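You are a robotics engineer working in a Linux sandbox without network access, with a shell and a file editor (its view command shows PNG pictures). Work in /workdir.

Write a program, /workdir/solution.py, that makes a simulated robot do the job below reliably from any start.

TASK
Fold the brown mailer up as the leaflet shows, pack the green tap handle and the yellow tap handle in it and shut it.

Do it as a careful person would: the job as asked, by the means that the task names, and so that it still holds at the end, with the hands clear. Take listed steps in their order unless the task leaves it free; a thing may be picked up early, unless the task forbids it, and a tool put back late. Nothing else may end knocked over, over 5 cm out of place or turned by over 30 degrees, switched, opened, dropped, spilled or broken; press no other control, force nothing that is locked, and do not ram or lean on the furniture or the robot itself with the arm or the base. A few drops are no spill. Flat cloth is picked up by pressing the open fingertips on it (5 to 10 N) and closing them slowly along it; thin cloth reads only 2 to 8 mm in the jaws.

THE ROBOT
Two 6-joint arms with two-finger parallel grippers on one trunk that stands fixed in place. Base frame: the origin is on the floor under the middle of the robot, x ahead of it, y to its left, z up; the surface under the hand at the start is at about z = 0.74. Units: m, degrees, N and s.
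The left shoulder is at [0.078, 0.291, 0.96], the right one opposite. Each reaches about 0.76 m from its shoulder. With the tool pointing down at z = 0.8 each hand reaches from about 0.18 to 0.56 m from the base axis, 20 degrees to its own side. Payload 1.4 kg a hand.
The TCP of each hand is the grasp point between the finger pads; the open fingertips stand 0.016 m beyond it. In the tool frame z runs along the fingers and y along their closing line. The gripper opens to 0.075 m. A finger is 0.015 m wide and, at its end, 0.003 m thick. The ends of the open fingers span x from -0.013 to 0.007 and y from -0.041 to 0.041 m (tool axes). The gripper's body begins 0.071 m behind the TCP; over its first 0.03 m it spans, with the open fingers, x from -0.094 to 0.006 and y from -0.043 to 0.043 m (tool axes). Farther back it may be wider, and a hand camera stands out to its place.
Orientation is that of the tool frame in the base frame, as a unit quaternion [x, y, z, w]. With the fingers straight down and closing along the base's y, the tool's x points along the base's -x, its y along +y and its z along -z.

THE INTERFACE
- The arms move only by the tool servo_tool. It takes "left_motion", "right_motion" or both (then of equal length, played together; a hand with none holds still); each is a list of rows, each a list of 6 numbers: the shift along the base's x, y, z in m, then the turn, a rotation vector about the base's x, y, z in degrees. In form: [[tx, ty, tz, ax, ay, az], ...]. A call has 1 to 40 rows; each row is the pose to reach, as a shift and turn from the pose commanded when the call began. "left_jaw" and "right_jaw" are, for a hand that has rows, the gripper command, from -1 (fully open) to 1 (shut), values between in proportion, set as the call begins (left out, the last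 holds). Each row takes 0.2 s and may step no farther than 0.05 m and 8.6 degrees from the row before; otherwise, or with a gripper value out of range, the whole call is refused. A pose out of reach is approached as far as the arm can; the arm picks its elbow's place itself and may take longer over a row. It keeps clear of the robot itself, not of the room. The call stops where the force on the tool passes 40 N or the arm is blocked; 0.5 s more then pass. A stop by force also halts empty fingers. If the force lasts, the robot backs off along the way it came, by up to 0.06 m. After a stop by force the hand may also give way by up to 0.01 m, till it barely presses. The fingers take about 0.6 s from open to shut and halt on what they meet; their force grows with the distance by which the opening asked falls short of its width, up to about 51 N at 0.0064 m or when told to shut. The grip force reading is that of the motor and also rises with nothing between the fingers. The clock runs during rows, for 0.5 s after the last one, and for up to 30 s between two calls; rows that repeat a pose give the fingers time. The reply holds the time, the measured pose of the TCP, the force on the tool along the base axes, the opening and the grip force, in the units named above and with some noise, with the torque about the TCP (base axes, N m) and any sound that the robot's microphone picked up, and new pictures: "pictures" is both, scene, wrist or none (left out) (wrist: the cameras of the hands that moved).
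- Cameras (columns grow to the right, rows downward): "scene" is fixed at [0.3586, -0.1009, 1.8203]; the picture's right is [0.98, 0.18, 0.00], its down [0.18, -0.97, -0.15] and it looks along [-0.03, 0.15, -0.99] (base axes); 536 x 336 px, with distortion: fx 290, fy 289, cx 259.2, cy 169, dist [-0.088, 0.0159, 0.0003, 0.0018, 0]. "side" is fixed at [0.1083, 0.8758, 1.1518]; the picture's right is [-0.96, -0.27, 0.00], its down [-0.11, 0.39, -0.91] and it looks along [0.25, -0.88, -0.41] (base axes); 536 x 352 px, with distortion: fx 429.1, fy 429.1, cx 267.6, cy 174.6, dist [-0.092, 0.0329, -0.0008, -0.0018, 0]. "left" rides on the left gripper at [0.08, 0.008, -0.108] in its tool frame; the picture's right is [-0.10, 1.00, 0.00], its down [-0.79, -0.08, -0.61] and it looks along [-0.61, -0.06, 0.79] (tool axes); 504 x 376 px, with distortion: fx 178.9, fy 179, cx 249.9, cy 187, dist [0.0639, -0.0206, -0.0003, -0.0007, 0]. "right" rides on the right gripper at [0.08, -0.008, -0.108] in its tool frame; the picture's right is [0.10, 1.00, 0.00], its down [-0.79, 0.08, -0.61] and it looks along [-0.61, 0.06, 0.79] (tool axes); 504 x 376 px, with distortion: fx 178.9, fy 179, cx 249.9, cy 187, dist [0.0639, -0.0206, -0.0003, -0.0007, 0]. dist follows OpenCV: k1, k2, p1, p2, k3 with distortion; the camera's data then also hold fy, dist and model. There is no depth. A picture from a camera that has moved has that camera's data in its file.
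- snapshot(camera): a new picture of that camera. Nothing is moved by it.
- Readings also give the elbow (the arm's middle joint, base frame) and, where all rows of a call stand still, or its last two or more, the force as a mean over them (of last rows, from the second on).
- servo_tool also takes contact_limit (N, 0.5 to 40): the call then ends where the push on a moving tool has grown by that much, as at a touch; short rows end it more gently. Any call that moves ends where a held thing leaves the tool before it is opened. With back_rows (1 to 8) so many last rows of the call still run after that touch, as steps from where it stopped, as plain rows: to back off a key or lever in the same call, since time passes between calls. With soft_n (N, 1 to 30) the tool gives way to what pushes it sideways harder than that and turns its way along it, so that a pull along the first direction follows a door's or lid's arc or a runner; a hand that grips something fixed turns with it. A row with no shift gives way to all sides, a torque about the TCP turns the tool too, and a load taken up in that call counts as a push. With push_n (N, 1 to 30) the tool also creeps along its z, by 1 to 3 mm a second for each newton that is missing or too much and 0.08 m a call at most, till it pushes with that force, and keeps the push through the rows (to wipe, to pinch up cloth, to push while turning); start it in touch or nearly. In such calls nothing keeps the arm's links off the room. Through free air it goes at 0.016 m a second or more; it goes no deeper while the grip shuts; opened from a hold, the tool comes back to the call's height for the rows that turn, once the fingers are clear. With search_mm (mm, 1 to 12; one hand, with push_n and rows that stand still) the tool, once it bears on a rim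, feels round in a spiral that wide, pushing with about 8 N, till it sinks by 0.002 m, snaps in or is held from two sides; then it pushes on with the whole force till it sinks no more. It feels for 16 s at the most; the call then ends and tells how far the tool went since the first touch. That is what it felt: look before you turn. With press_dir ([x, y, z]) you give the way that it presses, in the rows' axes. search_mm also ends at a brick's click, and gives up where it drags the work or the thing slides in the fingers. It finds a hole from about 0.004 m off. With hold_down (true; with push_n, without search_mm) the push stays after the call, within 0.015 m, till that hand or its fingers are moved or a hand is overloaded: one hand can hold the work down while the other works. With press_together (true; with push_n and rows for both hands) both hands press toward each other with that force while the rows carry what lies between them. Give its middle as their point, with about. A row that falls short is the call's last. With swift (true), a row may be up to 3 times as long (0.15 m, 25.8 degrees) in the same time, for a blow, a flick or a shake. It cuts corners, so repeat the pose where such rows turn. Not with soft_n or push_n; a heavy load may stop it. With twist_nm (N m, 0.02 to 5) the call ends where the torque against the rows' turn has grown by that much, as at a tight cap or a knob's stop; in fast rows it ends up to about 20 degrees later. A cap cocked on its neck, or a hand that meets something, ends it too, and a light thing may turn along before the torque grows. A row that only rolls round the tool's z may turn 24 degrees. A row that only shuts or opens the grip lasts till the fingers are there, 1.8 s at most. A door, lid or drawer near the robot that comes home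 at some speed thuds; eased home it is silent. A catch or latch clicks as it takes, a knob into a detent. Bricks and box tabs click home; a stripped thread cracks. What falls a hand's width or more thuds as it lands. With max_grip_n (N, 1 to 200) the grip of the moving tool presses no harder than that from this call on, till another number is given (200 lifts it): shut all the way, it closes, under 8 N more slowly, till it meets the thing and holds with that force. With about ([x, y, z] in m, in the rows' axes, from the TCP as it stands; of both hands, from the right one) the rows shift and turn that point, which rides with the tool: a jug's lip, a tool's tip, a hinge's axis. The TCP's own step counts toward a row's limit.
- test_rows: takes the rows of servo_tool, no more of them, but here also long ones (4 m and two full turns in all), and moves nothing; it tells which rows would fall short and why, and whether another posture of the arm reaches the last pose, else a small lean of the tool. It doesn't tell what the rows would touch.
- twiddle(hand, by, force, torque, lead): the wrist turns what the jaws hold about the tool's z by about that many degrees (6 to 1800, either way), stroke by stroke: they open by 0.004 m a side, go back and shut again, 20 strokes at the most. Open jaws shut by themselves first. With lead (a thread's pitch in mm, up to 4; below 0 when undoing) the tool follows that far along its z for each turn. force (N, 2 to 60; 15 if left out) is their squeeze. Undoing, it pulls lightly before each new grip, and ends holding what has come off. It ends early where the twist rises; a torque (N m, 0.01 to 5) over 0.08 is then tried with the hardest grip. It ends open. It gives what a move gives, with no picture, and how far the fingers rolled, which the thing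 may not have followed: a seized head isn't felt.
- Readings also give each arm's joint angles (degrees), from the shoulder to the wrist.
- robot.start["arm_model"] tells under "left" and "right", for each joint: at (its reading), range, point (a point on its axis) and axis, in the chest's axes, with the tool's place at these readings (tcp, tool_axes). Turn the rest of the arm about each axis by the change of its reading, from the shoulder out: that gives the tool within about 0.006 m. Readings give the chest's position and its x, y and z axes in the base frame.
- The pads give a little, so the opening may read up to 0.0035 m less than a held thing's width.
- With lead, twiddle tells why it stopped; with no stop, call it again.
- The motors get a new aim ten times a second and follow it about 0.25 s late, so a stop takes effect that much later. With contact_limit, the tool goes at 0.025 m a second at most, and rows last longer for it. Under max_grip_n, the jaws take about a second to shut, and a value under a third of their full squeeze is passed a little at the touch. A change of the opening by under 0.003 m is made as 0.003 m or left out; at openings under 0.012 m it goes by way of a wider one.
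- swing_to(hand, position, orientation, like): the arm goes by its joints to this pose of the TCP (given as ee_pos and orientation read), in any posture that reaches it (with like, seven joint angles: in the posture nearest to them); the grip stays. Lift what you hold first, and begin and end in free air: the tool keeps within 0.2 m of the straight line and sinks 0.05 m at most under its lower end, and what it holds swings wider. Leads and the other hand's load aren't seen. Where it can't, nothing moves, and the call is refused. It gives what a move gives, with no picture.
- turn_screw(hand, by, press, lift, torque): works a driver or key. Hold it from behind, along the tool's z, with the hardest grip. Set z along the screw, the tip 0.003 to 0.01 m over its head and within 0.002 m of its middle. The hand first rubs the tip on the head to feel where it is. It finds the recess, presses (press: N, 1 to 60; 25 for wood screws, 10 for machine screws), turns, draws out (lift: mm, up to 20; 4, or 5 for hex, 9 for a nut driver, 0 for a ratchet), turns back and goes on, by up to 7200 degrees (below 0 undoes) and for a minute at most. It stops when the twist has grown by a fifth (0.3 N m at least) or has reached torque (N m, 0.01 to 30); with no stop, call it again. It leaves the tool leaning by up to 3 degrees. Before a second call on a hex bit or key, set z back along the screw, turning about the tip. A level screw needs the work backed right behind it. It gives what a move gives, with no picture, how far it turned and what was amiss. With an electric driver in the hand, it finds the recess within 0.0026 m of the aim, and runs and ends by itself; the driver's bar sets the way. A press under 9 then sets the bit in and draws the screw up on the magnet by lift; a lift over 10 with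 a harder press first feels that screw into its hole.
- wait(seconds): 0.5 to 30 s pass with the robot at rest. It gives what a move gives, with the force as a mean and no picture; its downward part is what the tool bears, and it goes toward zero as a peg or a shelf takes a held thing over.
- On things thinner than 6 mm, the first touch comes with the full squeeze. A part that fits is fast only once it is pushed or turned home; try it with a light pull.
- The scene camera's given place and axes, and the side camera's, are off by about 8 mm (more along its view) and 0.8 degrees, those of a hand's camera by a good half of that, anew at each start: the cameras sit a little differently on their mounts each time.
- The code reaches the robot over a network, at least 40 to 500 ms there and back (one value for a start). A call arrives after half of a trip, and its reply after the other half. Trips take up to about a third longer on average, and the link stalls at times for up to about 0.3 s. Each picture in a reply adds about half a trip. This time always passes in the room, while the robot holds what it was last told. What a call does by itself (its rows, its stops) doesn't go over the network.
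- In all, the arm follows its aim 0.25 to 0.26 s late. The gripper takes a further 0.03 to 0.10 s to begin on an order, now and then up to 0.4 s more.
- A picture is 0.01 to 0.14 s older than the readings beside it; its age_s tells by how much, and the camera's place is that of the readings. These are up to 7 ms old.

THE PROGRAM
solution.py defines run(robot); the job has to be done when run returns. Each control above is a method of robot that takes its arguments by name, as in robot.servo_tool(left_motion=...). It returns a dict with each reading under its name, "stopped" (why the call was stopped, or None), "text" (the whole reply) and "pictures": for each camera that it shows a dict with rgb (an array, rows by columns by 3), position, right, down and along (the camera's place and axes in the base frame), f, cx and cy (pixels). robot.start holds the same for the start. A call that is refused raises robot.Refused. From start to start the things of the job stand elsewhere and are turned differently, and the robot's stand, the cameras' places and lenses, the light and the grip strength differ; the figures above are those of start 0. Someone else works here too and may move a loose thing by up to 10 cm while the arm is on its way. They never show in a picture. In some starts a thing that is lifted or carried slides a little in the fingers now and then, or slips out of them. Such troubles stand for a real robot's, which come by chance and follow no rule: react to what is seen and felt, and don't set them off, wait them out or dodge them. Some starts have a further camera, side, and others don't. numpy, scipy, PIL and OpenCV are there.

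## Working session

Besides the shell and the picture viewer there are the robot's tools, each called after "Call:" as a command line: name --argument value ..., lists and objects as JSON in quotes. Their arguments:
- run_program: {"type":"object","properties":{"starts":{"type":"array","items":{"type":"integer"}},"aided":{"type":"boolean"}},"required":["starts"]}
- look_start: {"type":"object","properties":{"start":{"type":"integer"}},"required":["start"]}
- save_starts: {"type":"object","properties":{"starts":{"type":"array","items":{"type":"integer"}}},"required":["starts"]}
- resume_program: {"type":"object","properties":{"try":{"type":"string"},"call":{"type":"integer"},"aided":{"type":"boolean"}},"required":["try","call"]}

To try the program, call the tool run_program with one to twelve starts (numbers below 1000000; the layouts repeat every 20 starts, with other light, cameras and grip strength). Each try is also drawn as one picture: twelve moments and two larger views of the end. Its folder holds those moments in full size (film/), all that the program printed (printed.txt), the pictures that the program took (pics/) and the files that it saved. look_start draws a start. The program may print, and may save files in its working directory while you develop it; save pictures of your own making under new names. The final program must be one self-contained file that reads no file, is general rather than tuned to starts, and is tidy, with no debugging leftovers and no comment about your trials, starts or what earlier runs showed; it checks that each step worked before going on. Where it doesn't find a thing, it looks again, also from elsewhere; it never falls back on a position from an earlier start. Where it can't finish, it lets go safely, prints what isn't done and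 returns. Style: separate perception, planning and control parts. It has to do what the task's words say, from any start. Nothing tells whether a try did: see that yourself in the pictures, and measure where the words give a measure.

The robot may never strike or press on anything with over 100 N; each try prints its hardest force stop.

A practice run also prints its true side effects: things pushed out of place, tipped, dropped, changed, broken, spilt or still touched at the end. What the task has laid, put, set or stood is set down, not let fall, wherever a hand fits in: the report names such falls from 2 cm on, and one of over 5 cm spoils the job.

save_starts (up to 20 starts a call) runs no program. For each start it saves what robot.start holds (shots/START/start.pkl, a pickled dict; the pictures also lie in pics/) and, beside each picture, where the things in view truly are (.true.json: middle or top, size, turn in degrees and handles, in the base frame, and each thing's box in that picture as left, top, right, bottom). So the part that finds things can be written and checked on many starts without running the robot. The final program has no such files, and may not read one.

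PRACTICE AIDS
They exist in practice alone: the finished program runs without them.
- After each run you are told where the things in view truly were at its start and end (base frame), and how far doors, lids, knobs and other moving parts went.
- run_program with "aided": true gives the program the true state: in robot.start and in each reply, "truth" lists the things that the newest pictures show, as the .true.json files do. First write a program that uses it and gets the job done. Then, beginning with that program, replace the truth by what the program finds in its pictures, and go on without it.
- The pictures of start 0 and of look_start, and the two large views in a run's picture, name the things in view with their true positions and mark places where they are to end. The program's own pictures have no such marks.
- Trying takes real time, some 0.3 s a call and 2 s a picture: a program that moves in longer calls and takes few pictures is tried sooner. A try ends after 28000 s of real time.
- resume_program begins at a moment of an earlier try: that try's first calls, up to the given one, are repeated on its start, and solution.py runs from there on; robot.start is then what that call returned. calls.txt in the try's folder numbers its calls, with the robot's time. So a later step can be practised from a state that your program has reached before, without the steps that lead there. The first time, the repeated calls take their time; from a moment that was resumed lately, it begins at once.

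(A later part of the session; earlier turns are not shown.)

```bash
cd /workdir; cat src/10_geometry.py; cat src/50_control.py
```

```text
import re
from contextlib import suppress
from copy import copy
from functools import cached_property, lru_cache

import cv2
import numpy as np
from scipy.ndimage import gaussian_filter1d, map_coordinates
from scipy.optimize import least_squares
from scipy.sparse.csgraph import dijkstra
from scipy.spatial import ConvexHull, cKDTree


class Trouble(Exception):
    """A step cannot be done or did not work."""


class Unreachable(Trouble):
    """An arm cannot get to a pose."""


# ======================================================================================
# Geometry: lengths in mm, angles in degrees, poses as 4 x 4 matrices
# ======================================================================================

HANDS = ("left", "right")
SIDE = {"left": 1, "right": -1}
OTHER = {"left": "right", "right": "left"}
TABLE_Z = 740.0


def sin(angle):
    return np.sin(np.radians(angle))


def cos(angle):
    return np.cos(np.radians(angle))


def wrap(angle):
    return (angle + 180.0) % 360.0 - 180.0


def unit(v):
    v = np.asarray(v, float)
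    return v / (np.linalg.norm(v, axis=-1, keepdims=True) + 1e-12)


def rotation(vector):
    """Rotation matrix of a rotation vector."""
    return cv2.Rodrigues(np.radians(np.asarray(vector, float)))[0]


def rotation_vector(matrix):
    m = matrix[:3, :3]
    v = np.array([m[2, 1] - m[1, 2], m[0, 2] - m[2, 0], m[1, 0] - m[0, 1]]) / 2
    s, c = np.linalg.norm(v), (np.trace(m) - 1) / 2
    if c < -0.99:
        return np.degrees(cv2.Rodrigues(np.ascontiguousarray(m))[0].ravel())
    return np.degrees(v * (np.arctan2(s, c) / s if s > 1e-9 else 1.0))


def pose(matrix=None, position=(0, 0, 0)):
    t = np.eye(4)
    if matrix is not None:
        t[:3, :3] = matrix
    t[:3, 3] = position
    return t


def planar(x, y, yaw, z=TABLE_Z):
    return pose(rotation([0, 0, yaw]), (x, y, z))


def yaw_of(t):
    return np.degrees(np.arctan2(t[1, 0], t[0, 0]))


def place_of(t):
    return np.array([t[0, 3], t[1, 3], yaw_of(t)])


def turn_about(point, vector):
    r = rotation(vector)
    return pose(r, point - r @ point)


def inverse(t):
    return pose(t[:3, :3].T, -t[:3, :3].T @ t[:3, 3])


def carry(t, points):
    return np.asarray(points, float) @ t[:3, :3].T + t[:3, 3]


def axes(z, x):
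    """Tool axes with the fingers along z and the flat side of the fingers toward x."""
    z = unit(z)
    x = unit(np.asarray(x, float) - z * np.dot(x, z))
    return np.stack([x, np.cross(z, x), z], axis=1)


# ======================================================================================
# The mailer. Its frame: origin on the table under the middle of the floor panel,
# x toward the lid, y along the long side, z up.
# ======================================================================================

CARD = 3.0
FRONT_X, BACK_X, LID_X, TUCK_X, BLANK_END = -51.5, 51.5, 112.6, 212.2, 266.5
EAR_Y, WING_Y, OUTER_Y, TOP_Y, INNER_Y, RIM_Y = 99.9, 91.9, 103.3, 164.3, 171.1, 230.0
FRONT_EDGE = -113.0
CUT, FOLD = True, False


def mailer_panels():
    """name: (parent, point on the crease, axis of the crease, outline), parents first."""
    def whole(half, closing):
        back = [(x, -y, half[i - 1][2] if i else closing) for i, (x, y, _) in enumerate(half)]
        return half + back[::-1]

    panels = {
        "floor": (None, None, None, whole([(FRONT_X, OUTER_Y, FOLD), (BACK_X, OUTER_Y, FOLD)], FOLD)),
        "front": ("floor", (FRONT_X, 0), (0, 1), whole(
            [(-102.5, 2, CUT), (-104, 5.5, CUT), (-107.5, 9.3, CUT), (FRONT_EDGE, 11, CUT),
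             (FRONT_EDGE, EAR_Y, FOLD), (FRONT_X, EAR_Y, FOLD)], CUT)),
        "back": ("floor", (BACK_X, 0), (0, -1), whole([(BACK_X, EAR_Y, FOLD), (LID_X, EAR_Y, FOLD)], FOLD)),
        "lid": ("back", (LID_X, 0), (0, -1), whole([(LID_X, WING_Y, FOLD), (TUCK_X, WING_Y, FOLD)], FOLD)),
        "tuck": ("lid", (TUCK_X, 0), (0, -1), whole(
            [(TUCK_X, 88.5, CUT), (248, 88.5, CUT), (256, 85, CUT), (263, 78, CUT), (BLANK_END, 68, CUT)], FOLD)),
    }
    sided = {
        "front ear": ("front", EAR_Y, [(-111.5, EAR_Y, CUT), (-111, 123, CUT), (-96, 146, CUT), (-58, 146, CUT),
                                       (-55, 143, CUT), (-55, EAR_Y, FOLD)]),
        "back ear": ("back", EAR_Y, [(55, EAR_Y, CUT), (55, 143, CUT), (58, 146, CUT), (95, 146, CUT),
                                     (109.5, 124, CUT), (110.5, EAR_Y, FOLD)]),
        "wing": ("lid", WING_Y, [(115, WING_Y, CUT), (116, 101, CUT), (120, 112, CUT), (127, 122, CUT),
                                 (137, 131, CUT), (147, 138, CUT), (157, 144, CUT), (187, 144, CUT),
                                 (205.5, WING_Y, FOLD)]),
        "outer": ("floor", OUTER_Y, [(-52.5, OUTER_Y, CUT), (-52.5, TOP_Y, FOLD), (52.5, TOP_Y, CUT),
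                                     (52.5, OUTER_Y, FOLD)]),
        "top": ("outer", TOP_Y, [(-48.5, TOP_Y, CUT), (-48.3, INNER_Y, FOLD), (48.3, INNER_Y, CUT),
                                 (48.5, TOP_Y, FOLD)]),
        "inner": ("top", INNER_Y, [(-48.3, INNER_Y, CUT), (-46, RIM_Y, CUT), (-10, RIM_Y, CUT), (-9, 233.5, CUT),
                                   (9, 233.5, CUT), (10, RIM_Y, CUT), (46, RIM_Y, CUT), (48.3, INNER_Y, FOLD)]),
    }
    for hand, s in SIDE.items():
        for name, (parent, y, outline) in sided.items():
            parent = parent if parent in panels else f"{hand} {parent}"
            panels[f"{hand} {name}"] = (parent, (0, s * y), (s, 0), [(u, s * v, cut) for u, v, cut in outline])
    return panels


PANELS = mailer_panels()


def panel_poses(folds):
    """Where each panel is in the mailer's frame, as a move from its place in the flat blank."""
    poses = {}
    for name, (parent, point, axis, _) in PANELS.items():
        if parent is None:
            poses[name] = np.eye(4)
        else:
            poses[name] = poses[parent] @ turn_about(np.array([*point, CARD / 2]),
                                                     np.array([*axis, 0.0]) * folds.get(name, 0.0))
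    return poses


def fill(corners, spacing):
    """Points all over a polygon, and along its sides."""
    corners = np.array([c[:2] for c in corners], np.float32)
    grid = np.stack(np.meshgrid(*map(np.arange, corners.min(axis=0), corners.max(axis=0), [spacing] * 2)), axis=-1)
    points = [p for p in grid.reshape(-1, 2) if cv2.pointPolygonTest(corners, tuple(map(float, p)), False) > 0]
    for a, b in zip(corners, np.roll(corners, -1, axis=0)):
        points += list(np.linspace(a, b, int(np.linalg.norm(b - a) / spacing) + 1, endpoint=False))
    return np.array(points)


def at_height(points, z):
    return np.c_[points, np.full(len(points), z)]


def lattice(xs, ys):
    return np.stack(np.meshgrid(xs, ys), axis=-1).reshape(-1, 2)


PANEL_POINTS = {name: at_height(fill(panel[3], 5.0), CARD / 2) for name, panel in PANELS.items()}


def mailer_points(folds):
    return np.vstack([carry(t, PANEL_POINTS[name]) for name, t in panel_poses(folds).items()])


# ======================================================================================
# A tap handle. Its frame: origin on the table under its middle, x toward the paddle's end.
# The leaflet. Its frame: origin at the middle of its foot, x the way that it leans.
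# ======================================================================================

HANDLES = {"green": "left", "yellow": "right"}
HANDLE_TOP, HANDLE_WIDTH = 18.0, 35.0
HANDLE_PROFILE = np.array([(-75, 8), (-61, 8), (-60, 9.5), (-29, 9.8), (-1, 17), (68, 19), (75, 14)])
HANDLE_OUTLINE = np.vstack([HANDLE_PROFILE, HANDLE_PROFILE[::-1] * [1, -1]])
HANDLE_POINTS = np.vstack([at_height(fill(HANDLE_OUTLINE, 8.0), z) for z in (0, HANDLE_TOP)])
LEAFLET_WIDTH, LEAFLET_LENGTH, LEAFLET_LEAN = 420.0, 297.0, 25.0


def on_leaflet(points):
    """Points given by their way up the leaflet and across it."""
    return np.c_[points[:, 0] * sin(LEAFLET_LEAN), points[:, 1], points[:, 0] * cos(LEAFLET_LEAN)]


LEAFLET_POINTS = on_leaflet(lattice(np.linspace(0, LEAFLET_LENGTH, 31), np.linspace(-0.5, 0.5, 43) * LEAFLET_WIDTH))


# ======================================================================================
# Control
# ======================================================================================

FRICTION_LAG = np.array([0.48, 0.5, 0.6, 0.85, 0.85, 0.85])
LAG_PER_TORQUE = np.array([0.1, 0.125, 0.09, 0.25, 1.2, 0.0]) / 1000
UNBORNE_WEIGHT = 0.03
JOINT_STIFFNESS = np.array([70.0, 70.0, 70.0, 20.0, 20.0, 10.0]) * 1000
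ROW_SHIFT, ROW_TURN, MOST_ROWS = 48.0, 8.3, 40


def read_pose(reply, hand):
    x, y, z, w = unit(reply[f"{hand}_orientation"])
    v = np.array([x, y, z])
    matrix = (w * w - v @ v) * np.eye(3) + 2 * np.outer(v, v) + 2 * w * np.cross(np.eye(3), v)
    return pose(matrix, np.array(reply[f"{hand}_ee_pos"]) * 1000)


class Arm:
    """One arm: its readings, its errors as far as they are known, and what it was last told."""

    def __init__(self, name, start):
        self.name = name
        chest = pose(np.array(start["chest axes"]).T, np.array(start["chest position"]) * 1000)
        self.chain = self.nominal = Chain(start["arm_model"][name], chest)
        self.mount = self.given_mount = inverse(read_pose(start, name)) @ camera_pose(start["pictures"][name])
        self.lags = np.array([FRICTION_LAG, FRICTION_LAG])
        self.read(start)
        self.give_in()

    def read(self, reply):
        coarse = np.array(reply[f"{self.name}_joint angles"])[JOINTS]
        fine = self.nominal.solve(read_pose(reply, self.name), coarse)
        self.q = coarse if fine is None or np.abs(fine - coarse).max() > 1 else fine
        self.opening = reply[f"{self.name}_gripper_width"] * 1000
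        self.force = np.array(reply[f"{self.name}_wrist_force"])

    def give_in(self):
        """The robot has taken the measured pose as its command."""
        self.aim, self.goal, self.push = self.q.copy(), self.q.copy(), np.zeros(3)

    @property
    def pose(self):
        return self.chain.forward(self.q)

    @property
    def target(self):
        return self.chain.forward(self.goal)

    @property
    def parts(self):
        return arm_parts(self.chain, self.q, self.opening)

    @property
    def miss(self):
        """From where the fingertips are to where they are meant to be."""
        return carry(self.target, TIP) - carry(self.pose, TIP)

    def trace(self, steps):
        """Joint readings that put the true tool at each step's pose."""
        goals = [self.goal]
        for step in steps:
            goals.append(self.chain.reach(step.pose, goals[-1], LEEWAY))
            if goals[-1] is None:
                raise Unreachable(f"the {self.name} arm cannot reach a pose that it needs")
        return np.array(goals[1:])

    def bend(self, q, push):
        """How far the soft joints must be commanded beyond their place to push with this force,
        and by how much more their friction then makes them trail."""
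        torque, weight = self.chain.jacobian(q, TIP)[1][:3].T @ push, self.chain.weight(q)
        return (np.degrees((torque - UNBORNE_WEIGHT * weight) / JOINT_STIFFNESS),
                LAG_PER_TORQUE * np.abs(torque - weight))

    def push_for(self, shift):
        """The force with which the soft joints resist this shift of the fingertips."""
        jacobian = self.chain.jacobian(self.q, TIP)[1][:3]
        return np.linalg.solve(jacobian / JOINT_STIFFNESS @ jacobian.T, shift)

    def lead(self, goals, steps, linger):
        """Commands for the rows: ahead of the goal by the friction's lag while a joint moves."""
        aims, bend = [], self.bend(self.goal, self.push)[0]
        was = self.goal if np.any(self.push) else self.q
        for goal, step in zip(goals, steps):
            before, (bend, lag) = bend, self.bend(goal, step.push)
            way = np.clip((goal - was) / 0.04 + np.clip((bend - before) / 0.1, -1, 1), -1, 1)
            aims.append(goal + bend + way * (lag + np.where(way > 0, *self.lags)))
            was = goal
        aims += [aims[-1]] * linger + [was + bend]
        limits = self.chain.limits
        return np.clip([self.kept_off(aim) for aim in aims], limits[:, 0] + 0.3, limits[:, 1] - 0.3), way

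    def kept_off(self, aim):
        """The command, moved ahead if it lies in the space that the robot keeps free before its trunk."""
        short = 4.0 - trunk_gap(self.nominal, aim)
        moved = self.nominal.solve(shifted(self.nominal.forward(aim), (short, 0, 0)), aim) if short > 0 else None
        return aim if moved is None else moved

    def learn(self, way):
        """After a move through free air, what is left of each joint's error is a lag misjudged."""
        for j in np.flatnonzero(np.abs(way) == 1):
            row = 0 if way[j] > 0 else 1
            self.lags[row, j] += 0.5 * np.clip((self.goal[j] - self.q[j]) * way[j], -0.4, 0.4)


class Rig:
    """Both arms and the cameras."""

    def __init__(self, robot):
        self.robot = robot
        self.reply = robot.start
        self.clicks = 0
        self.adrift = set()
        self.calibrated = False
        self.scene = camera_pose(robot.start["pictures"]["scene"])
        self.casts = {camera: colour_cast(picture["rgb"]) for camera, picture in robot.start["pictures"].items()}
        self.arms = {hand: Arm(hand, robot.start) for hand in HANDS}

    def call(self, control, **arguments):
        self.reply = getattr(self.robot, control)(**arguments)
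        self.clicks += "click" in self.reply["text"]
        for arm in self.arms.values():
            arm.read(self.reply)
        return self.reply

    def look(self, camera):
        """A new picture, with what the arms cover left out of account."""
        view = View(camera, self.robot.snapshot(camera=camera)["pictures"][camera], self.casts[camera])
        if camera in self.arms:
            arm = self.arms[camera]
            view.joints = arm.nominal.solve(view.given @ inverse(arm.given_mount), arm.q)
            view.opening, view.pose = arm.opening, arm.chain.forward(view.joints) @ arm.mount
        else:
            view.pose = self.scene
        view.hide([part for arm in self.arms.values() for part in arm.parts])
        return view

    def move(self, paths, speed=30.0, spin=6.0, jaws=None, linger=1, free=False, **options):
        """Takes the hands along their paths of steps together; speed and spin are for one row."""
        steps = {hand: subdivide(Step(self.arms[hand].target, self.arms[hand].push), path, speed, spin)
                 for hand, path in paths.items()}
        count = max(map(len, steps.values()))
        aims, goals, ways = {}, {}, {}
        for hand, own in steps.items():
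            arm = self.arms[hand]
            goals[hand] = arm.trace(own)
            aims[hand], ways[hand] = arm.lead(goals[hand], own, linger + count - len(own))
        for hand, opening in (jaws or {}).items():
            options[f"{hand}_jaw"] = float(np.clip(1 - 2 * opening / JAW_SPAN, -1, 1))
        self.play(aims, options)
        for hand, own in steps.items():
            arm = self.arms[hand]
            arm.goal, arm.push = goals[hand][-1], own[-1].push
            if free:
                arm.learn(ways[hand])

    def paced(self, rows):
        """The rows, with more between them wherever one step would be too long."""
        last, out = {hand: self.arms[hand].aim for hand in rows[0]}, []
        for row in rows:
            parts = max(row_count(*map(self.arms[hand].nominal.forward, (last[hand], row[hand])),
                                  ROW_SHIFT, ROW_TURN, (0, 0, 0)) for hand in row)
            out += [{hand: last[hand] + (row[hand] - last[hand]) * (k + 1) / parts for hand in row}
                    for k in range(parts)]
            last = row
        return out

    def play(self, aims, options):
        """Sends joint commands as rows. A stop because card has slid off the fingers is no trouble."""
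        rows = [dict(zip(aims, row)) for row in zip(*aims.values())]
        while rows:
            rows = self.paced(rows)
            chunk, rows = rows[:MOST_ROWS], rows[MOST_ROWS:]
            for hand in chunk[0]:
                arm = self.arms[hand]
                origin = arm.nominal.forward(arm.aim)
                options[f"{hand}_motion"] = [
                    [*(t[:3, 3] - origin[:3, 3]) / 1000, *rotation_vector(t[:3, :3] @ origin[:3, :3].T)]
                    for t in (arm.nominal.forward(row[hand]) for row in chunk)]
                arm.aim = chunk[-1][hand]
            reply = self.call("servo_tool", **options)
            if "left the tool" in (reply["stopped"] or ""):
                held = {hand: arm.aim for hand, arm in self.arms.items()}
                rows = [{**held, **row} for row in chunk[int(re.search(r"row (\d+)", reply["stopped"])[1]) - 1:] + rows]
                for arm in self.arms.values():
                    arm.aim = arm.q.copy()
            elif reply["stopped"] or "out of reach" in reply["text"]:
                for hand in HANDS if reply["stopped"] else chunk[0]:
                    self.arms[hand].give_in()
                    self.adrift.add(hand)
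                raise Trouble(f"a move ended early: {reply['stopped'] or 'out of reach'}")

    def anchor(self, hand):
        """After a move that ended early, makes sure of a free hand's command by giving it anew."""
        if hand in self.adrift:
            arm = self.arms[hand]
            arm.give_in()
            self.call("swing_to", hand=hand, position=self.reply[f"{hand}_ee_pos"],
                      orientation=self.reply[f"{hand}_orientation"], like=self.reply[f"{hand}_joint angles"])
            self.adrift.remove(hand)

    def follow(self, paths, speed=5.0, most=8.0, rows=2, gain=(0.8, 0.8, 0.8)):
        """Takes hands along paths against a load, pushing harder, up to a limit, wherever they fall behind."""
        steps = {hand: subdivide(Step(self.arms[hand].target, self.arms[hand].push), path, speed, 6.0)
                 for hand, path in paths.items()}
        extra = {hand: np.zeros(3) for hand in paths}
        for first in range(0, max(map(len, steps.values())), rows):
            self.move({hand: [Step(step.pose, step.push + extra[hand]) for step in own[first:first + rows]]
                       for hand, own in steps.items() if first < len(own)})
            for hand in paths:
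                extra[hand] += gain * self.arms[hand].push_for(self.arms[hand].miss * np.sign(gain))
                extra[hand] *= min(1.0, most / (np.linalg.norm(extra[hand]) + 1e-9))

    def settle(self, *hands, within=0.7):
        """Nudges hands that are in free air until they are where they are meant to be."""
        for _ in range(3):
            off = [hand for hand in hands if np.linalg.norm(self.arms[hand].miss) > within]
            if not off:
                return
            self.move({hand: [Step(self.arms[hand].target)] for hand in off}, linger=2, free=True)

    def grip(self, hand, opening, **options):
        """Opens or shuts the fingers while the arm holds still."""
        self.call("servo_tool", **{f"{hand}_motion": [[0.0] * 6] * 2,
                                   f"{hand}_jaw": float(np.clip(1 - 2 * opening / JAW_SPAN, -1, 1))}, **options)
```

```bash
cd /workdir; cat src/47_moves.py; cat src/40_planning.py; cat dev/dry.py
```

```text
# Moves at the mailer are planned in its frame for the left hand, and mirrored for the right one.
MIRROR = {"left": np.eye(4), "right": np.diag([1.0, -1.0, 1.0, 1.0])}
BOX = {"back": 90.0, "front": 90.0, **{f"{hand} {name}": angle for hand in HANDS for name, angle in (
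    ("outer", 90.0), ("top", 83.0), ("inner", 97.0), ("front ear", 90.0), ("back ear", 90.0))}}


def leaning(out, back=0.0, spin=0.0):
    """Axes of a tool that points down, is spun (90 puts its camera outboard) and leans outward and to the lid."""
    return rotation([-out, back, 0]) @ rotation([0, 0, -spin]) @ DOWN


def touching(lean, point, direction=-UP, force=0.0, clear=0.0):
    """The step at which shut fingers push on a surface at this point, or stand clear of it."""
    matrix, direction = leaning(*lean), unit(direction)
    lead = np.abs(direction @ matrix[:, :2]) @ [5.5, 2.3] + clear
    return Step(placed(matrix, point - direction * lead), direction * force)


def pushing(panel, folds, spot, lean, force=0.0, clear=0.0):
    """The step at which shut fingers push on a panel's outer face, at a spot of the flat blank."""
    t = panel_poses(folds)[panel]
    return touching(lean, carry(t, [*spot, 0]), t[:3, 2], force, clear)


def aside(hand):
    """A pose in the base frame in which a hand is out of the way."""
    return placed(leaning(0, 0, 20 * SIDE[hand]), (280, 520 * SIDE[hand], TABLE_Z + 220))


def searching(hand):
    """Poses in the base frame from which a hand's camera sees its side of the table."""
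    return [placed(leaning(0, -25), (x, y * SIDE[hand], TABLE_Z + 230)) for x, y in ((400, 420), (400, 180), (290, 300))]


def lookout(hand, place):
    """A pose in the base frame from which a hand's camera sees all of the mailer."""
    return placed(leaning(25 * SIDE[hand]),
                  (np.clip(place[0, 3] + 30, 340, 450), np.clip(place[1, 3], -60, 60) + 170 * SIDE[hand], TABLE_Z + 175))


# Looks at the flat blank: the lean, then the place of the fingertips.
CALIBRATION_LOOKS = [placed(leaning(*look[:3]), look[3:]) for look in (
    (25, 0, 0, 30, 170, 175), (0, -25, -20, 60, 130, 110), (5, -10, 0, 30, 190, 75), (45, -10, 0, 50, 170, 75),
    (35, 20, 30, 70, 90, 90), (0, -5, 50, 40, 30, 100), (30, -30, 85, 0, 60, 85), (10, 0, 100, 60, 90, 120),
    (40, 0, 90, 20, 40, 100), (35, 0, -50, 40, 100, 120))]

# Ways to hold the mailer down: the lean, the spot, the force and the opening.
HOLDS = {"lid": ((40, 0, 90), (160, 15), 20, JAW_SPAN), "front wall": ((28, 0, 90), (-84, 10), 16, 0),
         "floor's front": ((30, -20, 90), (-32, -10), 18, 0), "floor's back": ((25, -5, 90), (24, 20), 18, 0),
         "floor's side": ((35, 0, 90), (0, 55), 18, 0)}


# Strips of card far apart, which fingertips can push by either edge: the middle, and the way from there to an edge.
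SIDE_STRIPS = np.array([[(0, 205, 0), (49.7, 0, 0)], [(0, -205, 0), (49.7, 0, 0)]])
END_STRIPS = np.array([[(235, 0, 0), (0, 91.2, 0)], [(-77, 0, 0), (0, 148.7, 0)]])


def pushing_spots(motion, flat, across):
    """Two spots at the card's edge, each after the one beside it at which the fingertip comes down.
    In the notches beside the wings, the fingertips cage the flat blank."""
    if flat and not across:
        return np.array([[(120, 135 * s, 0), (114, 113 * s, 0)] for s in (1, -1)])
    middles, halves = (END_STRIPS if across else SIDE_STRIPS).swapaxes(0, 1)
    speeds = ((carry(motion, middles) - middles) * unit(halves)).sum(axis=1)
    edges = halves * np.where(speeds + 0.4 * speeds[::-1] > 0, -1, 1)[:, None]
    return np.stack([middles + edges + 11 * unit(edges), middles + edges], axis=1)


def sliding(place, goal, flat):
    """Steps in the base frame for both hands, which push the card toward a goal by its edges; where it ends.
    The first step and the last one are beside the card."""
    start, change = place_of(place), place_of(goal) - place_of(place)
    change[2] = np.clip(wrap(change[2]), -40, 40)
    across = abs(cos(start[2] + change[2] / 2)) < 0.7
    places = [planar(*(start + share * change))
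              for share in np.linspace(0, 1, int((np.linalg.norm(change[:2]) + 2.5 * abs(change[2])) / 7) + 3)]
    spots = pushing_spots(inverse(places[0]) @ places[1], flat, across)
    paths = {}
    for (hand, side), (beside, spot) in zip(SIDE.items(), sorted(spots, key=lambda s: -carry(place, s[1])[1])):
        points = np.array([carry(place, beside), *(carry(t, spot) for t in places), carry(places[-1], beside)])
        turns = [wrap(2 * (yaw_of(t) + 90 * across)) / 2 for t in (place, *places, places[-1])]
        back = -np.clip((points[:, 0].max() - 400) / 6, 0, 32)
        ways = np.diff(points, axis=0, prepend=points[:1])
        paths[hand] = [Step(touching((6 * side, back, 90 * side - turn), point).pose,
                            1.2 * way / max(np.linalg.norm(way), 1.5) - 2.5 * UP)
                       for point, turn, way in zip(points, np.unwrap(turns, period=180), ways)]
    return paths, places[-1]


class Flap:
    """A flat flap that a fingertip flicks up by its edge, so that the fingers can then scoop it up."""

    def __init__(self, panel, edge, flick_x, flick_lean, scoop_x, scoop_lean, scoop_opening, scoop_height, scoop_depth):
        self.panel, self.edge, self.flick_x, self.flick_lean = panel, edge, flick_x, flick_lean
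        self.scoop_x, self.scoop_lean, self.opening = scoop_x, scoop_lean, scoop_opening
        self.height, self.depth = scoop_height, scoop_depth

    def nail(self, beyond, z, push=(0, 0, 0)):
        """The open hand with its outboard fingertip so far beyond the edge."""
        return Step(placed(leaning(*self.flick_lean), (self.flick_x, self.edge + beyond, z), JAW_SPAN / 2, 5), push)

    def rim(self, hand, folds):
        """How far out and how high the flap's edge is."""
        return np.abs(carry(panel_poses(folds)[f"{hand} {self.panel}"], (self.scoop_x, self.edge * SIDE[hand], 0))[1:])

    def scooping(self, y, z):
        """Poses of the leaning hand that take the edge between its fingers."""
        low = max(self.height, z - 0.55 * self.opening * sin(self.scoop_lean[0]))
        return [placed(leaning(*self.scoop_lean), (self.scoop_x, y + beyond, low + above), self.opening / 2)
                for beyond, above in ((26, 27), (20, 9), (16, 0), (-self.depth, 0))]


class Wing(Flap):
    def __init__(self):
        super().__init__("wing", 144.0, 169, (18, -18), 169, (50, 0), 30, 3, 8)
        self.grasp = placed(leaning(50), (self.scoop_x, WING_Y + 28 * cos(40), CARD / 2 + 28 * sin(40)))

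    def flick(self, z):
        length = self.edge - WING_Y
        arc = [self.nail((length - 3) * cos(a) - length, z + length * sin(a), (0, 0.07 * a - 7.5, 0))
               for a in range(4, 41, 4)]
        return [self.nail(-4, z, (0, -2, -2)), self.nail(-3, z, (0, -7, -2))], arc


class SideFlap(Flap):
    """The outer wall, its top and the inner wall of one side."""

    def __init__(self):
        super().__init__("inner", RIM_Y, -26, (18, -18), -8, (50, -12), 36, 5, 14)
        self.grasp = self.held(4, 38)

    def flick(self, z):
        arc = [self.nail(59 * cos(a) - 61, z + 59 * sin(a), (0, -force * cos(0.7 * a), -force * sin(0.7 * a)))
               for a, force in between([(3, 8), (15, 8), (60, 5), (88, 5)], 4)]
        return [self.nail(-4, z, (0, -2, -2)), self.nail(-3, z, (0, -6, -3))], arc

    def held(self, outer, top):
        """The fingers pinch the inner wall."""
        t = panel_poses({"left outer": outer, "left top": top})["left inner"]
        return placed(leaning(min(90 - outer - top, 50), -12), carry(t, (self.scoop_x, INNER_Y + 34, CARD / 2)))

    def raising(self):
        return ([self.held(*key) for key in between([(8, 37), (50, 30), (92, 8)], 6)]
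                + [self.held(*key) for key in between([(86, 10), (50, 25)], 6)])

    def behind(self, outer, force=0.0, clear=0.0):
        """Shut fingers push on the outer wall."""
        return pushing("left outer", {"left outer": outer}, (self.scoop_x, OUTER_Y + 52), (56, -12, 0), force, clear)

    def rolling(self):
        """Openings and steps with which the inboard finger rolls the inner wall over, while the other one
        keeps the outer wall up."""
        for rolled, outer, reach, lean, opening, force in (
                (28, 90, 8, 56, 26, 1), (36, 90, 25, 54, 44, 1.5), (50, 91, 42, 50, 60, 2), (58, 92, 43, 42, 60, 2.5),
                (72, 91, 42, 32, 57, 2.5), (90, 90, 42, 18, 54, 2.5), (103, 90, 42, 10, 51, 3),
                (116, 90, 42, 5, 48, 3), (128, 90, 42, 2, 43, 3), (140, 90, 42, 0, 38, 3)):
            top = min(0.77 * rolled, 90)
            t = panel_poses({"left outer": outer, "left top": top, "left inner": rolled - top})["left inner"]
            yield opening, Step(placed(leaning(lean, 0.15 * lean - 20), carry(t, (self.scoop_x, INNER_Y + reach, -1.2)),
                                       -opening / 2 - 1.15), t[:3, 2] * force)
        for opening, z in ((28, 24), (19, 22)):
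            yield opening, Step(self.astride(opening, z))

    def astride(self, opening, z):
        return placed(leaning(0, -20), (self.scoop_x, 105 - opening / 2, z))


WING, SIDE_FLAP = Wing(), SideFlap()


def swinging(grasp, crease, angles, force=0.0):
    """Steps with which a hand that holds the wing swings all beyond the front or the back crease up."""
    return [Step(turn_about(np.array([crease, 0, CARD / 2]), (0, -a, 0)) @ grasp,
                 np.array([-sin(a), 0, cos(a)]) * force * min(a / 15, 1)) for a in angles]


def wall_steps(wall, keys, spacing=5):
    """Steps that push on a wall. A key: angle, way up the wall, y, lean (three numbers), force, clearance."""
    x, way = (BACK_X, 1) if wall == "back" else (FRONT_X, -1)
    return [pushing(wall, {wall: k[0]}, (x + way * k[1], k[2]), k[3:6], *k[6:]) for k in between(keys, spacing)]


def back_wall_moves(angle):
    """Under the raised lid, up with it, down along its back to the wall, over with that, and back."""
    under = (angle, 178, 72, 66, -18, 16, 0, 10)
    return (wall_steps("back", [(angle, 178, 175, 62, -18, 16, 0, 10), under]),
            wall_steps("back", [under, (40, 178, 72, 66, -12, 12, 0.3, 8), (70, 178, 72, 62, 0, 12, 1.4, 4),
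                                (110, 178, 74, 42, 22, 32, 1.4, 0)]),
            wall_steps("back", [(110, r, 89 - r / 12, 40, 26, 33, 250 / r, 0) for r in (150, 120, 95, 75, 57)]),
            wall_steps("back", [(110, 57, 84, 40, 26, 33, 4.5, 0), (120, 57, 84, 37, 26, 35, 7, 0),
                                (156, 56, 84, 30, 30, 35, 10, 0)], 4),
            wall_steps("back", [(146, 54, 84, 34, 30, 35, 5, 0), (125, 52, 84, 56, 24, 30, 2, 0),
                                (100, 52, 84, 72, 12, 20, 0, 0)], 4))


def front_wall_moves(angle):
    """To behind the front wall, up and over with it, and back."""
    keys = [(angle, 52, 62, 22, -34, 80, 0, 12), (60, 50, 62, 18, -38, 82, 3.5, 3), (90, 50, 62, 22, -34, 82, 5, 0),
            (156, 50, 76, 35, -20, 88, 5.5, 0)]
    return (wall_steps("front", [(angle, 70, 62, 22, -34, 80, 0, 14)])[0],
            wall_steps("front", keys[:1] + [key for key in keys[1:] if key[0] > angle + 10]),
            wall_steps("front", [(156, 50, 76, 35, -20, 88, 2, 0), (110, 50, 72, 28, -28, 85, 1, 0),
                                 (68, 50, 66, 22, -34, 82, 0, 0)]))


# Keys for folding an ear in: its angle, the lean (three numbers), the force.
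EAR_KEYS = {"back": [(-25, 42, 5, 85, 0), (0, 42, 5, 85, 0.5), (45, 45, -5, 75, 1.6), (90, 45, -18, 70, 1.7),
                     (125, 35, -30, 80, 1.7), (170, 28, -28, 95, 2)],
            "front": [(-25, 35, -25, 85, 0), (0, 35, -25, 85, 0.5), (45, 42, -15, 100, 1.6), (90, 42, 0, 100, 1.7),
                      (125, 38, 15, 88, 1.7), (170, 30, 22, 82, 2)]}


def ear_moves(wall, angle):
    """Round with the ear of a wall that stands at this angle, and back."""
    ear, keys = f"left {wall} ear", EAR_KEYS[wall]
    spot = (BACK_X + 22 if wall == "back" else FRONT_X - 22, EAR_Y + 30)
    return ([pushing(ear, {wall: angle, ear: k[0]}, spot, k[1:4], k[4]) for k in between(keys, 8)],
            [pushing(ear, {wall: angle, ear: k[0]}, spot, k[1:4])
             for k in between(keys[:2:-1] + [(65, *keys[3][1:])], 8)])


def on_ears(front, back, force=0.0, clear=0.0, inset=0.0):
    """The opening and the step with which the heels of the fingers lie on the top edges of the two ears on the
    hand's own side, when the walls stand at these angles."""
    up, out = 51.0 - 0.55 * inset, 36.0 + 0.84 * inset
    (a, z_a), (b, z_b) = ((BACK_X + up * cos(w) - out * sin(w), up * sin(w) + out * cos(w)) for w in (front, back))
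    position = ((b - a) / 2 + 0.25 * force, EAR_Y, (z_a + z_b) / 2 + CARD / 2 + clear)
    return a + b - 2, Step(placed(leaning(44, 0, -90), position, along=-17) @ pose(None, (0, 0, 14)), -force * UP)


# Ways to hold the box by a wall: the pose, and the most that the wall reads in the jaws.
WALL_GRIPS = {"near wall": (placed(leaning(50, 0, 90), (FRONT_X, 50, 46)), 4.5),
              "side wall": (SIDE_FLAP.astride(10, 28), 11.0)}


def lid_panels(lid, tuck=0.0):
    return panel_poses({**BOX, "lid": lid, "tuck": tuck})


def on_tuck(lid, tuck, lag=0.0, x=246, clear=-CARD / 2, opening=0.0):
    """The hand at the tuck flap's side edge: it pinches it or, when open, has the rear finger behind it."""
    t = lid_panels(lid, tuck)["tuck"]
    matrix = rotation([0, -lag, 0]) @ t[:3, :3] @ axes((-cos(62), -sin(62), 0), (-sin(62), cos(62), 0))
    return placed(matrix, carry(t, (x, 62, -clear)), opening / 2 * np.sign(matrix[0, 1]))


def tuck_moves(lid):
    """To behind the tuck flap, up with the lid, and round with the flap and back."""
    hooks = [(lid, 8 - lid, 14)] + [key for key in ((-30, 36, 0), (-10, 12, 0), (0, 4, 0)) if key[0] > lid]
    return ([on_tuck(angle, 0, lag, 240, clear, 50) for angle, lag, clear in hooks], on_tuck(-5, 0, 4),
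            [on_tuck(*key) for key in ((-12, 20), (-20, 45), (-28, 70), (-34, 95), (-38, 112), (-25, 88), (-10, 70),
                                       (12, 50), (0, 50), (-10, 52))])


WING_OPENING = 54.0
WING_AXES = axes((-cos(54), -sin(54), 0), (sin(54), -cos(54), 0))


def behind_wing(lid, wing, force=0.0, clear=0.0):
    """The rear finger of the open hand pushes on a wing of the upright lid."""
    t, normal = lid_panels(lid)["lid"], np.array([0, -sin(wing), cos(wing)])
    point = np.array([154, WING_Y + 40 * cos(wing), CARD / 2 + 40 * sin(wing) + 2.2 * force * min(cos(wing), 0)])
    return Step(t @ placed(WING_AXES, point - normal * (4 + clear) - UP * (WING_OPENING / 2 + 1.2)),
                t[:3, :3] @ normal * force)


def round_wing(lid, depth):
    """The fingers stand on both sides of the lid and the folded wing."""
    return lid_panels(lid)["lid"] @ placed(WING_AXES, (154, WING_Y - 32, depth))


def backstop(force=0.0, clear=0.0):
    return pushing("back", BOX, (BACK_X + 42, 20), (46, 20, 25), force, clear)


CREASE_STIFFNESS = 3.2
TUCK_REST = 52.0
# Keys for leading the tuck flap in: the lid's angle, the flap's, and the fingertips' ways from the crease between them.
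CLASP_KEYS = [(48, 76, 46, 24), (48, 92, 42, 27), (48, 104, 38, 29), (49, 112, 35, 31)]
# Keys for pressing the lid down: its angle, the hand's lean, the force and the opening.
PRESS_KEYS = [(66, -30, 3.5, 44), (69, -22, 4, 49), (73, -15, 4.5, 55), (80, -12, 5, 60), (91, -8, 9, 60)]


def lid_spot(panel, way, lid, tuck=0.0):
    return carry(lid_panels(lid, tuck)[panel], (TUCK_X + way, -16, 0))


def over_lid(lean):
    return rotation([0, lean, 0]) @ leaning(18, 0, 90)


def on_flap(lid, tuck, force=0.0, clear=0.0):
    """The front fingertip of the open hand pushes on the tuck flap, which brings the lid down."""
    matrix = over_lid(np.interp(lid + tuck, (30, 105), (18, -12)))
    inward = lid_panels(lid, tuck)["tuck"][:3, 2]
    return Step(placed(matrix, lid_spot("tuck", 41, lid, tuck) - clear * inward, -31 * np.sign(matrix[0, 1])),
                force * inward)


def on_lid(lid, lean, force, opening):
    """The rear fingertip of the open hand presses the lid down."""
    matrix = over_lid(lean)
    return Step(placed(matrix, lid_spot("lid", -30, lid), opening / 2 * np.sign(matrix[0, 1])), -force * UP)


def clasping(lid, tuck, on_flap, on_top):
    """The opening and the step with which the rear fingertip holds the lid and the front one bends the tuck flap."""
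    panels, length = lid_panels(lid, tuck), TUCK_X - LID_X
    front, rear = lid_spot("tuck", on_flap, lid, tuck), lid_spot("lid", -on_top, lid)
    bending = CREASE_STIFFNESS * (tuck - TUCK_REST) / on_flap
    holding = (CREASE_STIFFNESS * (0.42 * lid + 7) - bending * (on_flap + length * cos(tuck))) / (length - on_top)
    x, _, z = rear - front
    return np.hypot(x, z), Step(placed(over_lid(-np.degrees(np.arctan2(z, x))), (front + rear) / 2),
                                bending * panels["tuck"][:3, 2] + max(holding, 0) * panels["lid"][:3, 2])


HOVER = 78 * UP
CARRY_HEIGHT = 14.0


def handle_grasps():
    """Poses of the tool in a handle's frame, the upright ones first. The fingers' heels stay off the handle."""
    return [placed(rotation([roll, 0, 0]) @ rotation([0, 0, flip]) @ rotation([0, pitch, 0]) @ DOWN, (12, 0, 5))
            for pitch in (0, -12, 12, -24, -36, -48) for roll in (0, 8, -8)[:1 if pitch > -20 else 3]
            for flip in (0, 180)]


def berths(hand):
    """Ways to end with a handle beside the room that the folding needs."""
    return [[planar(400, 415 * SIDE[hand], yaw, TABLE_Z + z) for z in (CARRY_HEIGHT, 0)] for yaw in (0, 180)]


def packings(hand, box):
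    """Ways to end with a handle in the box: from beside it, up, over the side wall and down along a long wall."""
    x, tilt = (22, 9) if hand == "left" else (-16, -7)
    ways = []
    for yaw in (90, -90):
        inside = pose(rotation([0, -tilt, 0]), (x, 0, CARD + 2)) @ planar(0, 0, yaw, 0)
        ways.append([box @ place for place in (planar(-10, 225 * SIDE[hand], yaw, CARRY_HEIGHT),
                                               planar(-10, 225 * SIDE[hand], yaw, 82),
                                               shifted(inside, inside[:3, :3] @ HOVER), inside)])
    return ways


def carrying(place, goal):
    """Ways for a handle from its place to a goal: lifted a little and turned one way round or the other."""
    start, change = place_of(place), place_of(goal[0]) - place_of(place)
    for turn in (wrap(change[2]), wrap(change[2]) - 360 * np.sign(wrap(change[2]))):
        yield [planar(*(start + share * np.r_[change[:2], turn]), TABLE_Z + CARRY_HEIGHT)
               for share in np.linspace(0, 1, 12, endpoint=False)] + goal


def turning(way):
    return np.abs(wrap(np.diff([yaw_of(stop) for stop in way]))).sum()


# ======================================================================================
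# Planning
# ======================================================================================

UP = np.array([0.0, 0.0, 1.0])
DOWN = np.diag([-1.0, 1.0, -1.0])


class Step:
    """A pose of the tool, and the force with which the fingertips are to push there."""

    def __init__(self, tool, push=(0, 0, 0)):
        self.pose = tool
        self.push = np.asarray(push, float)


def as_step(step):
    return step if isinstance(step, Step) else Step(step)


def placed(matrix, position, across=0.0, along=1.5):
    """The pose of a tool with these axes that has a point level with its fingertips at a position."""
    return pose(matrix, np.asarray(position, float) - matrix @ [along, across, TIP_Z])


def shifted(t, shift):
    return pose(None, shift) @ t


def drawn_back(t, distance):
    return t @ pose(None, (0, 0, -distance))


def row_count(a, b, speed, spin, point=TIP):
    shift = np.linalg.norm(carry(b, point) - carry(a, point))
    turn = np.linalg.norm(rotation_vector(b[:3, :3] @ a[:3, :3].T))
    return max(1, int(np.ceil(max(shift / speed, turn / spin) - 1e-6)))


def subdivide(start, path, speed, spin):
    """The path in steps of one row, with the fingertips on straight lines."""
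    steps = []
    for end in map(as_step, path):
        count = max(row_count(start.pose, end.pose, speed, spin),
                    int(np.ceil(np.linalg.norm(end.push - start.push) / 3 - 1e-6)))
        a, b = carry(start.pose, TIP), carry(end.pose, TIP)
        turn = rotation_vector(end.pose[:3, :3] @ start.pose[:3, :3].T)
        for share in np.arange(1, count + 1) / count:
            steps.append(Step(placed(rotation(turn * share) @ start.pose[:3, :3], a + (b - a) * share, along=0),
                              start.push + (end.push - start.push) * share))
        start = end
    return steps


def between(keys, spacing):
    """Rows of numbers, filled in evenly so that the first column changes by no more than the spacing."""
    keys = np.array(keys, float)
    rows = [keys[0]]
    for a, b in zip(keys, keys[1:]):
        rows += list(np.linspace(a, b, int(np.ceil(abs(b[0] - a[0]) / spacing + 1e-6)) + 1)[1:])
    return rows


"""usage: dry.py start [leaflet x] : runs the job kinematically and reports tight spots"""
import sys,json
from base import *
import base
G=base.__dict__
def dry(st,leaf=None,first=2,until=99,force=None):
    S=load(st);T={}
    for f in glob.glob(f'/workdir/shots/{st}/pics/*.true.json'):
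        for x in json.load(open(f))['things']: T[x['name']]=x
    class Fake: start=S
    worst={}
    class Dry(Rig):
        def call(s,*a,**k): s.clicks+=1;return s.reply
        def look(s,c): return None
        def play(s,aims,options): s.aims=aims
        def grip(s,h,o,**k): s.arms[h].opening=o;s.clicks+=1
        def move(s,paths,speed=30.,spin=6.,jaws=None,**k):
            for h,o in (jaws or {}).items(): s.arms[h].opening=o
            Q={h:s.arms[h].trace(subdivide(Step(s.arms[h].target,s.arms[h].push),p,speed,spin)) for h,p in paths.items()}
            Rig.move(s,paths,speed,spin,jaws,**{**k,'free':False});g=dict(arms=99,trunk=99,low=99,joint=99,leaf=99,handle=99)
            for h in Q:
                a=s.arms[h];other=cKDTree(np.vstack(s.arms[OTHER[h]].parts));lf=cKDTree(carry(job.leaflet,LEAFLET_POINTS))
                hd=cKDTree(np.vstack([np.zeros((1,3))]+[carry(p,HANDLE_POINTS) for p in job.handles.values() if abs(p[1,3])>150]))
                for q,aim in zip(Q[h],s.aims[h]):
                    parts=arm_parts(a.chain,q,a.opening);P=np.vstack(parts[:6]+parts[7:])
                    for n,val in dict(arms=other.query(P,distance_upper_bound=30)[0].min(),leaf=lf.query(P,distance_upper_bound=40)[0].min(),handle=hd.query(P,distance_upper_bound=30)[0].min(),
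                        trunk=min(trunk_distance(P).min(),trunk_distance(np.vstack(arm_parts(a.chain,aim,a.opening)[:6]+arm_parts(a.chain,aim,a.opening)[7:])).min()),joint=a.chain.margin(aim),low=np.vstack(parts[2:6]+parts[7:])[:,2].min()-TABLE_Z).items(): g[n]=min(g[n],val)
                a.q=a.goal.copy();a.aim=s.aims[h][-1]
            fr='/'.join(f.name for f in traceback.extract_stack() if hasattr(Job,f.name) and f.name not in('go','follow','travel','__init__'))+':'+str([f.lineno for f in traceback.extract_stack() if hasattr(Job,f.name) and f.name!='__init__'][0])
            for n,lim in dict(arms=10,trunk=5,low=10,joint=7,leaf=20,handle=15).items():
                if g[n]<lim and not(n=='handle' and 'pa' in fr): worst.setdefault(fr,{});worst[fr][n]=round(min(g[n],worst[fr].get(n,99)))
    class J(Job):
        def look(s,c): return None
        def measure(s,*a): pass
        def locate(s,c): pass
        def pinch(s,h,w,*a): s.rig.arms[h].opening=35 if 'handle' in w else 2
    job=J(Dry(Fake));job.place=true_place(T);job.leaflet=planar(leaf or LEAF[st],LEAFY[st],0)
    job.handles={c:planar(*np.array(T[c+' tap handle']['centre'][:2])*1000,T[c+' tap handle']['yaw']) for c in HANDLES}
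    for h,a in job.rig.arms.items(): a.q=a.chain.posture(aside(h),a.q);a.give_in()
    if force:
        st=(st,*force);job.handles={c:berths(h)[0][1] for c,h in HANDLES.items()};job.place=planar(*force);J.slide=lambda s,*x:None
        if first>5: job.folds.update({'back':72,'lid':-35,'right wing':22,'front':28})
        if first>9: job.folds.update(BOX)
    for k,(what,step) in list(enumerate(STEPS))[first:until]:
        t0=time.time()
        try: step(job)
        except Trouble as e: print(st,k,'TROUBLE',e,[f'{f.name}:{f.lineno}' for f in traceback.extract_tb(e.__traceback__)][1:]);break
        finally:
            for fr,w in worst.items(): print(st,k,fr,w)
            worst.clear()
LEAF=[593,605,595,708,616,607,611,599,621,733,781,619,613,611,713,596,609,607,606,605]
LEAFY=[122,-20,-31,19,-9,-46,-197,76,61,-115,-54,-147,-85,-38,86,20,-165,43,139,-167]
if __name__=='__main__':
    a=sys.argv[1:]
    for st in eval(a[0]+','): dry(st,*map(eval,a[1:]))
```

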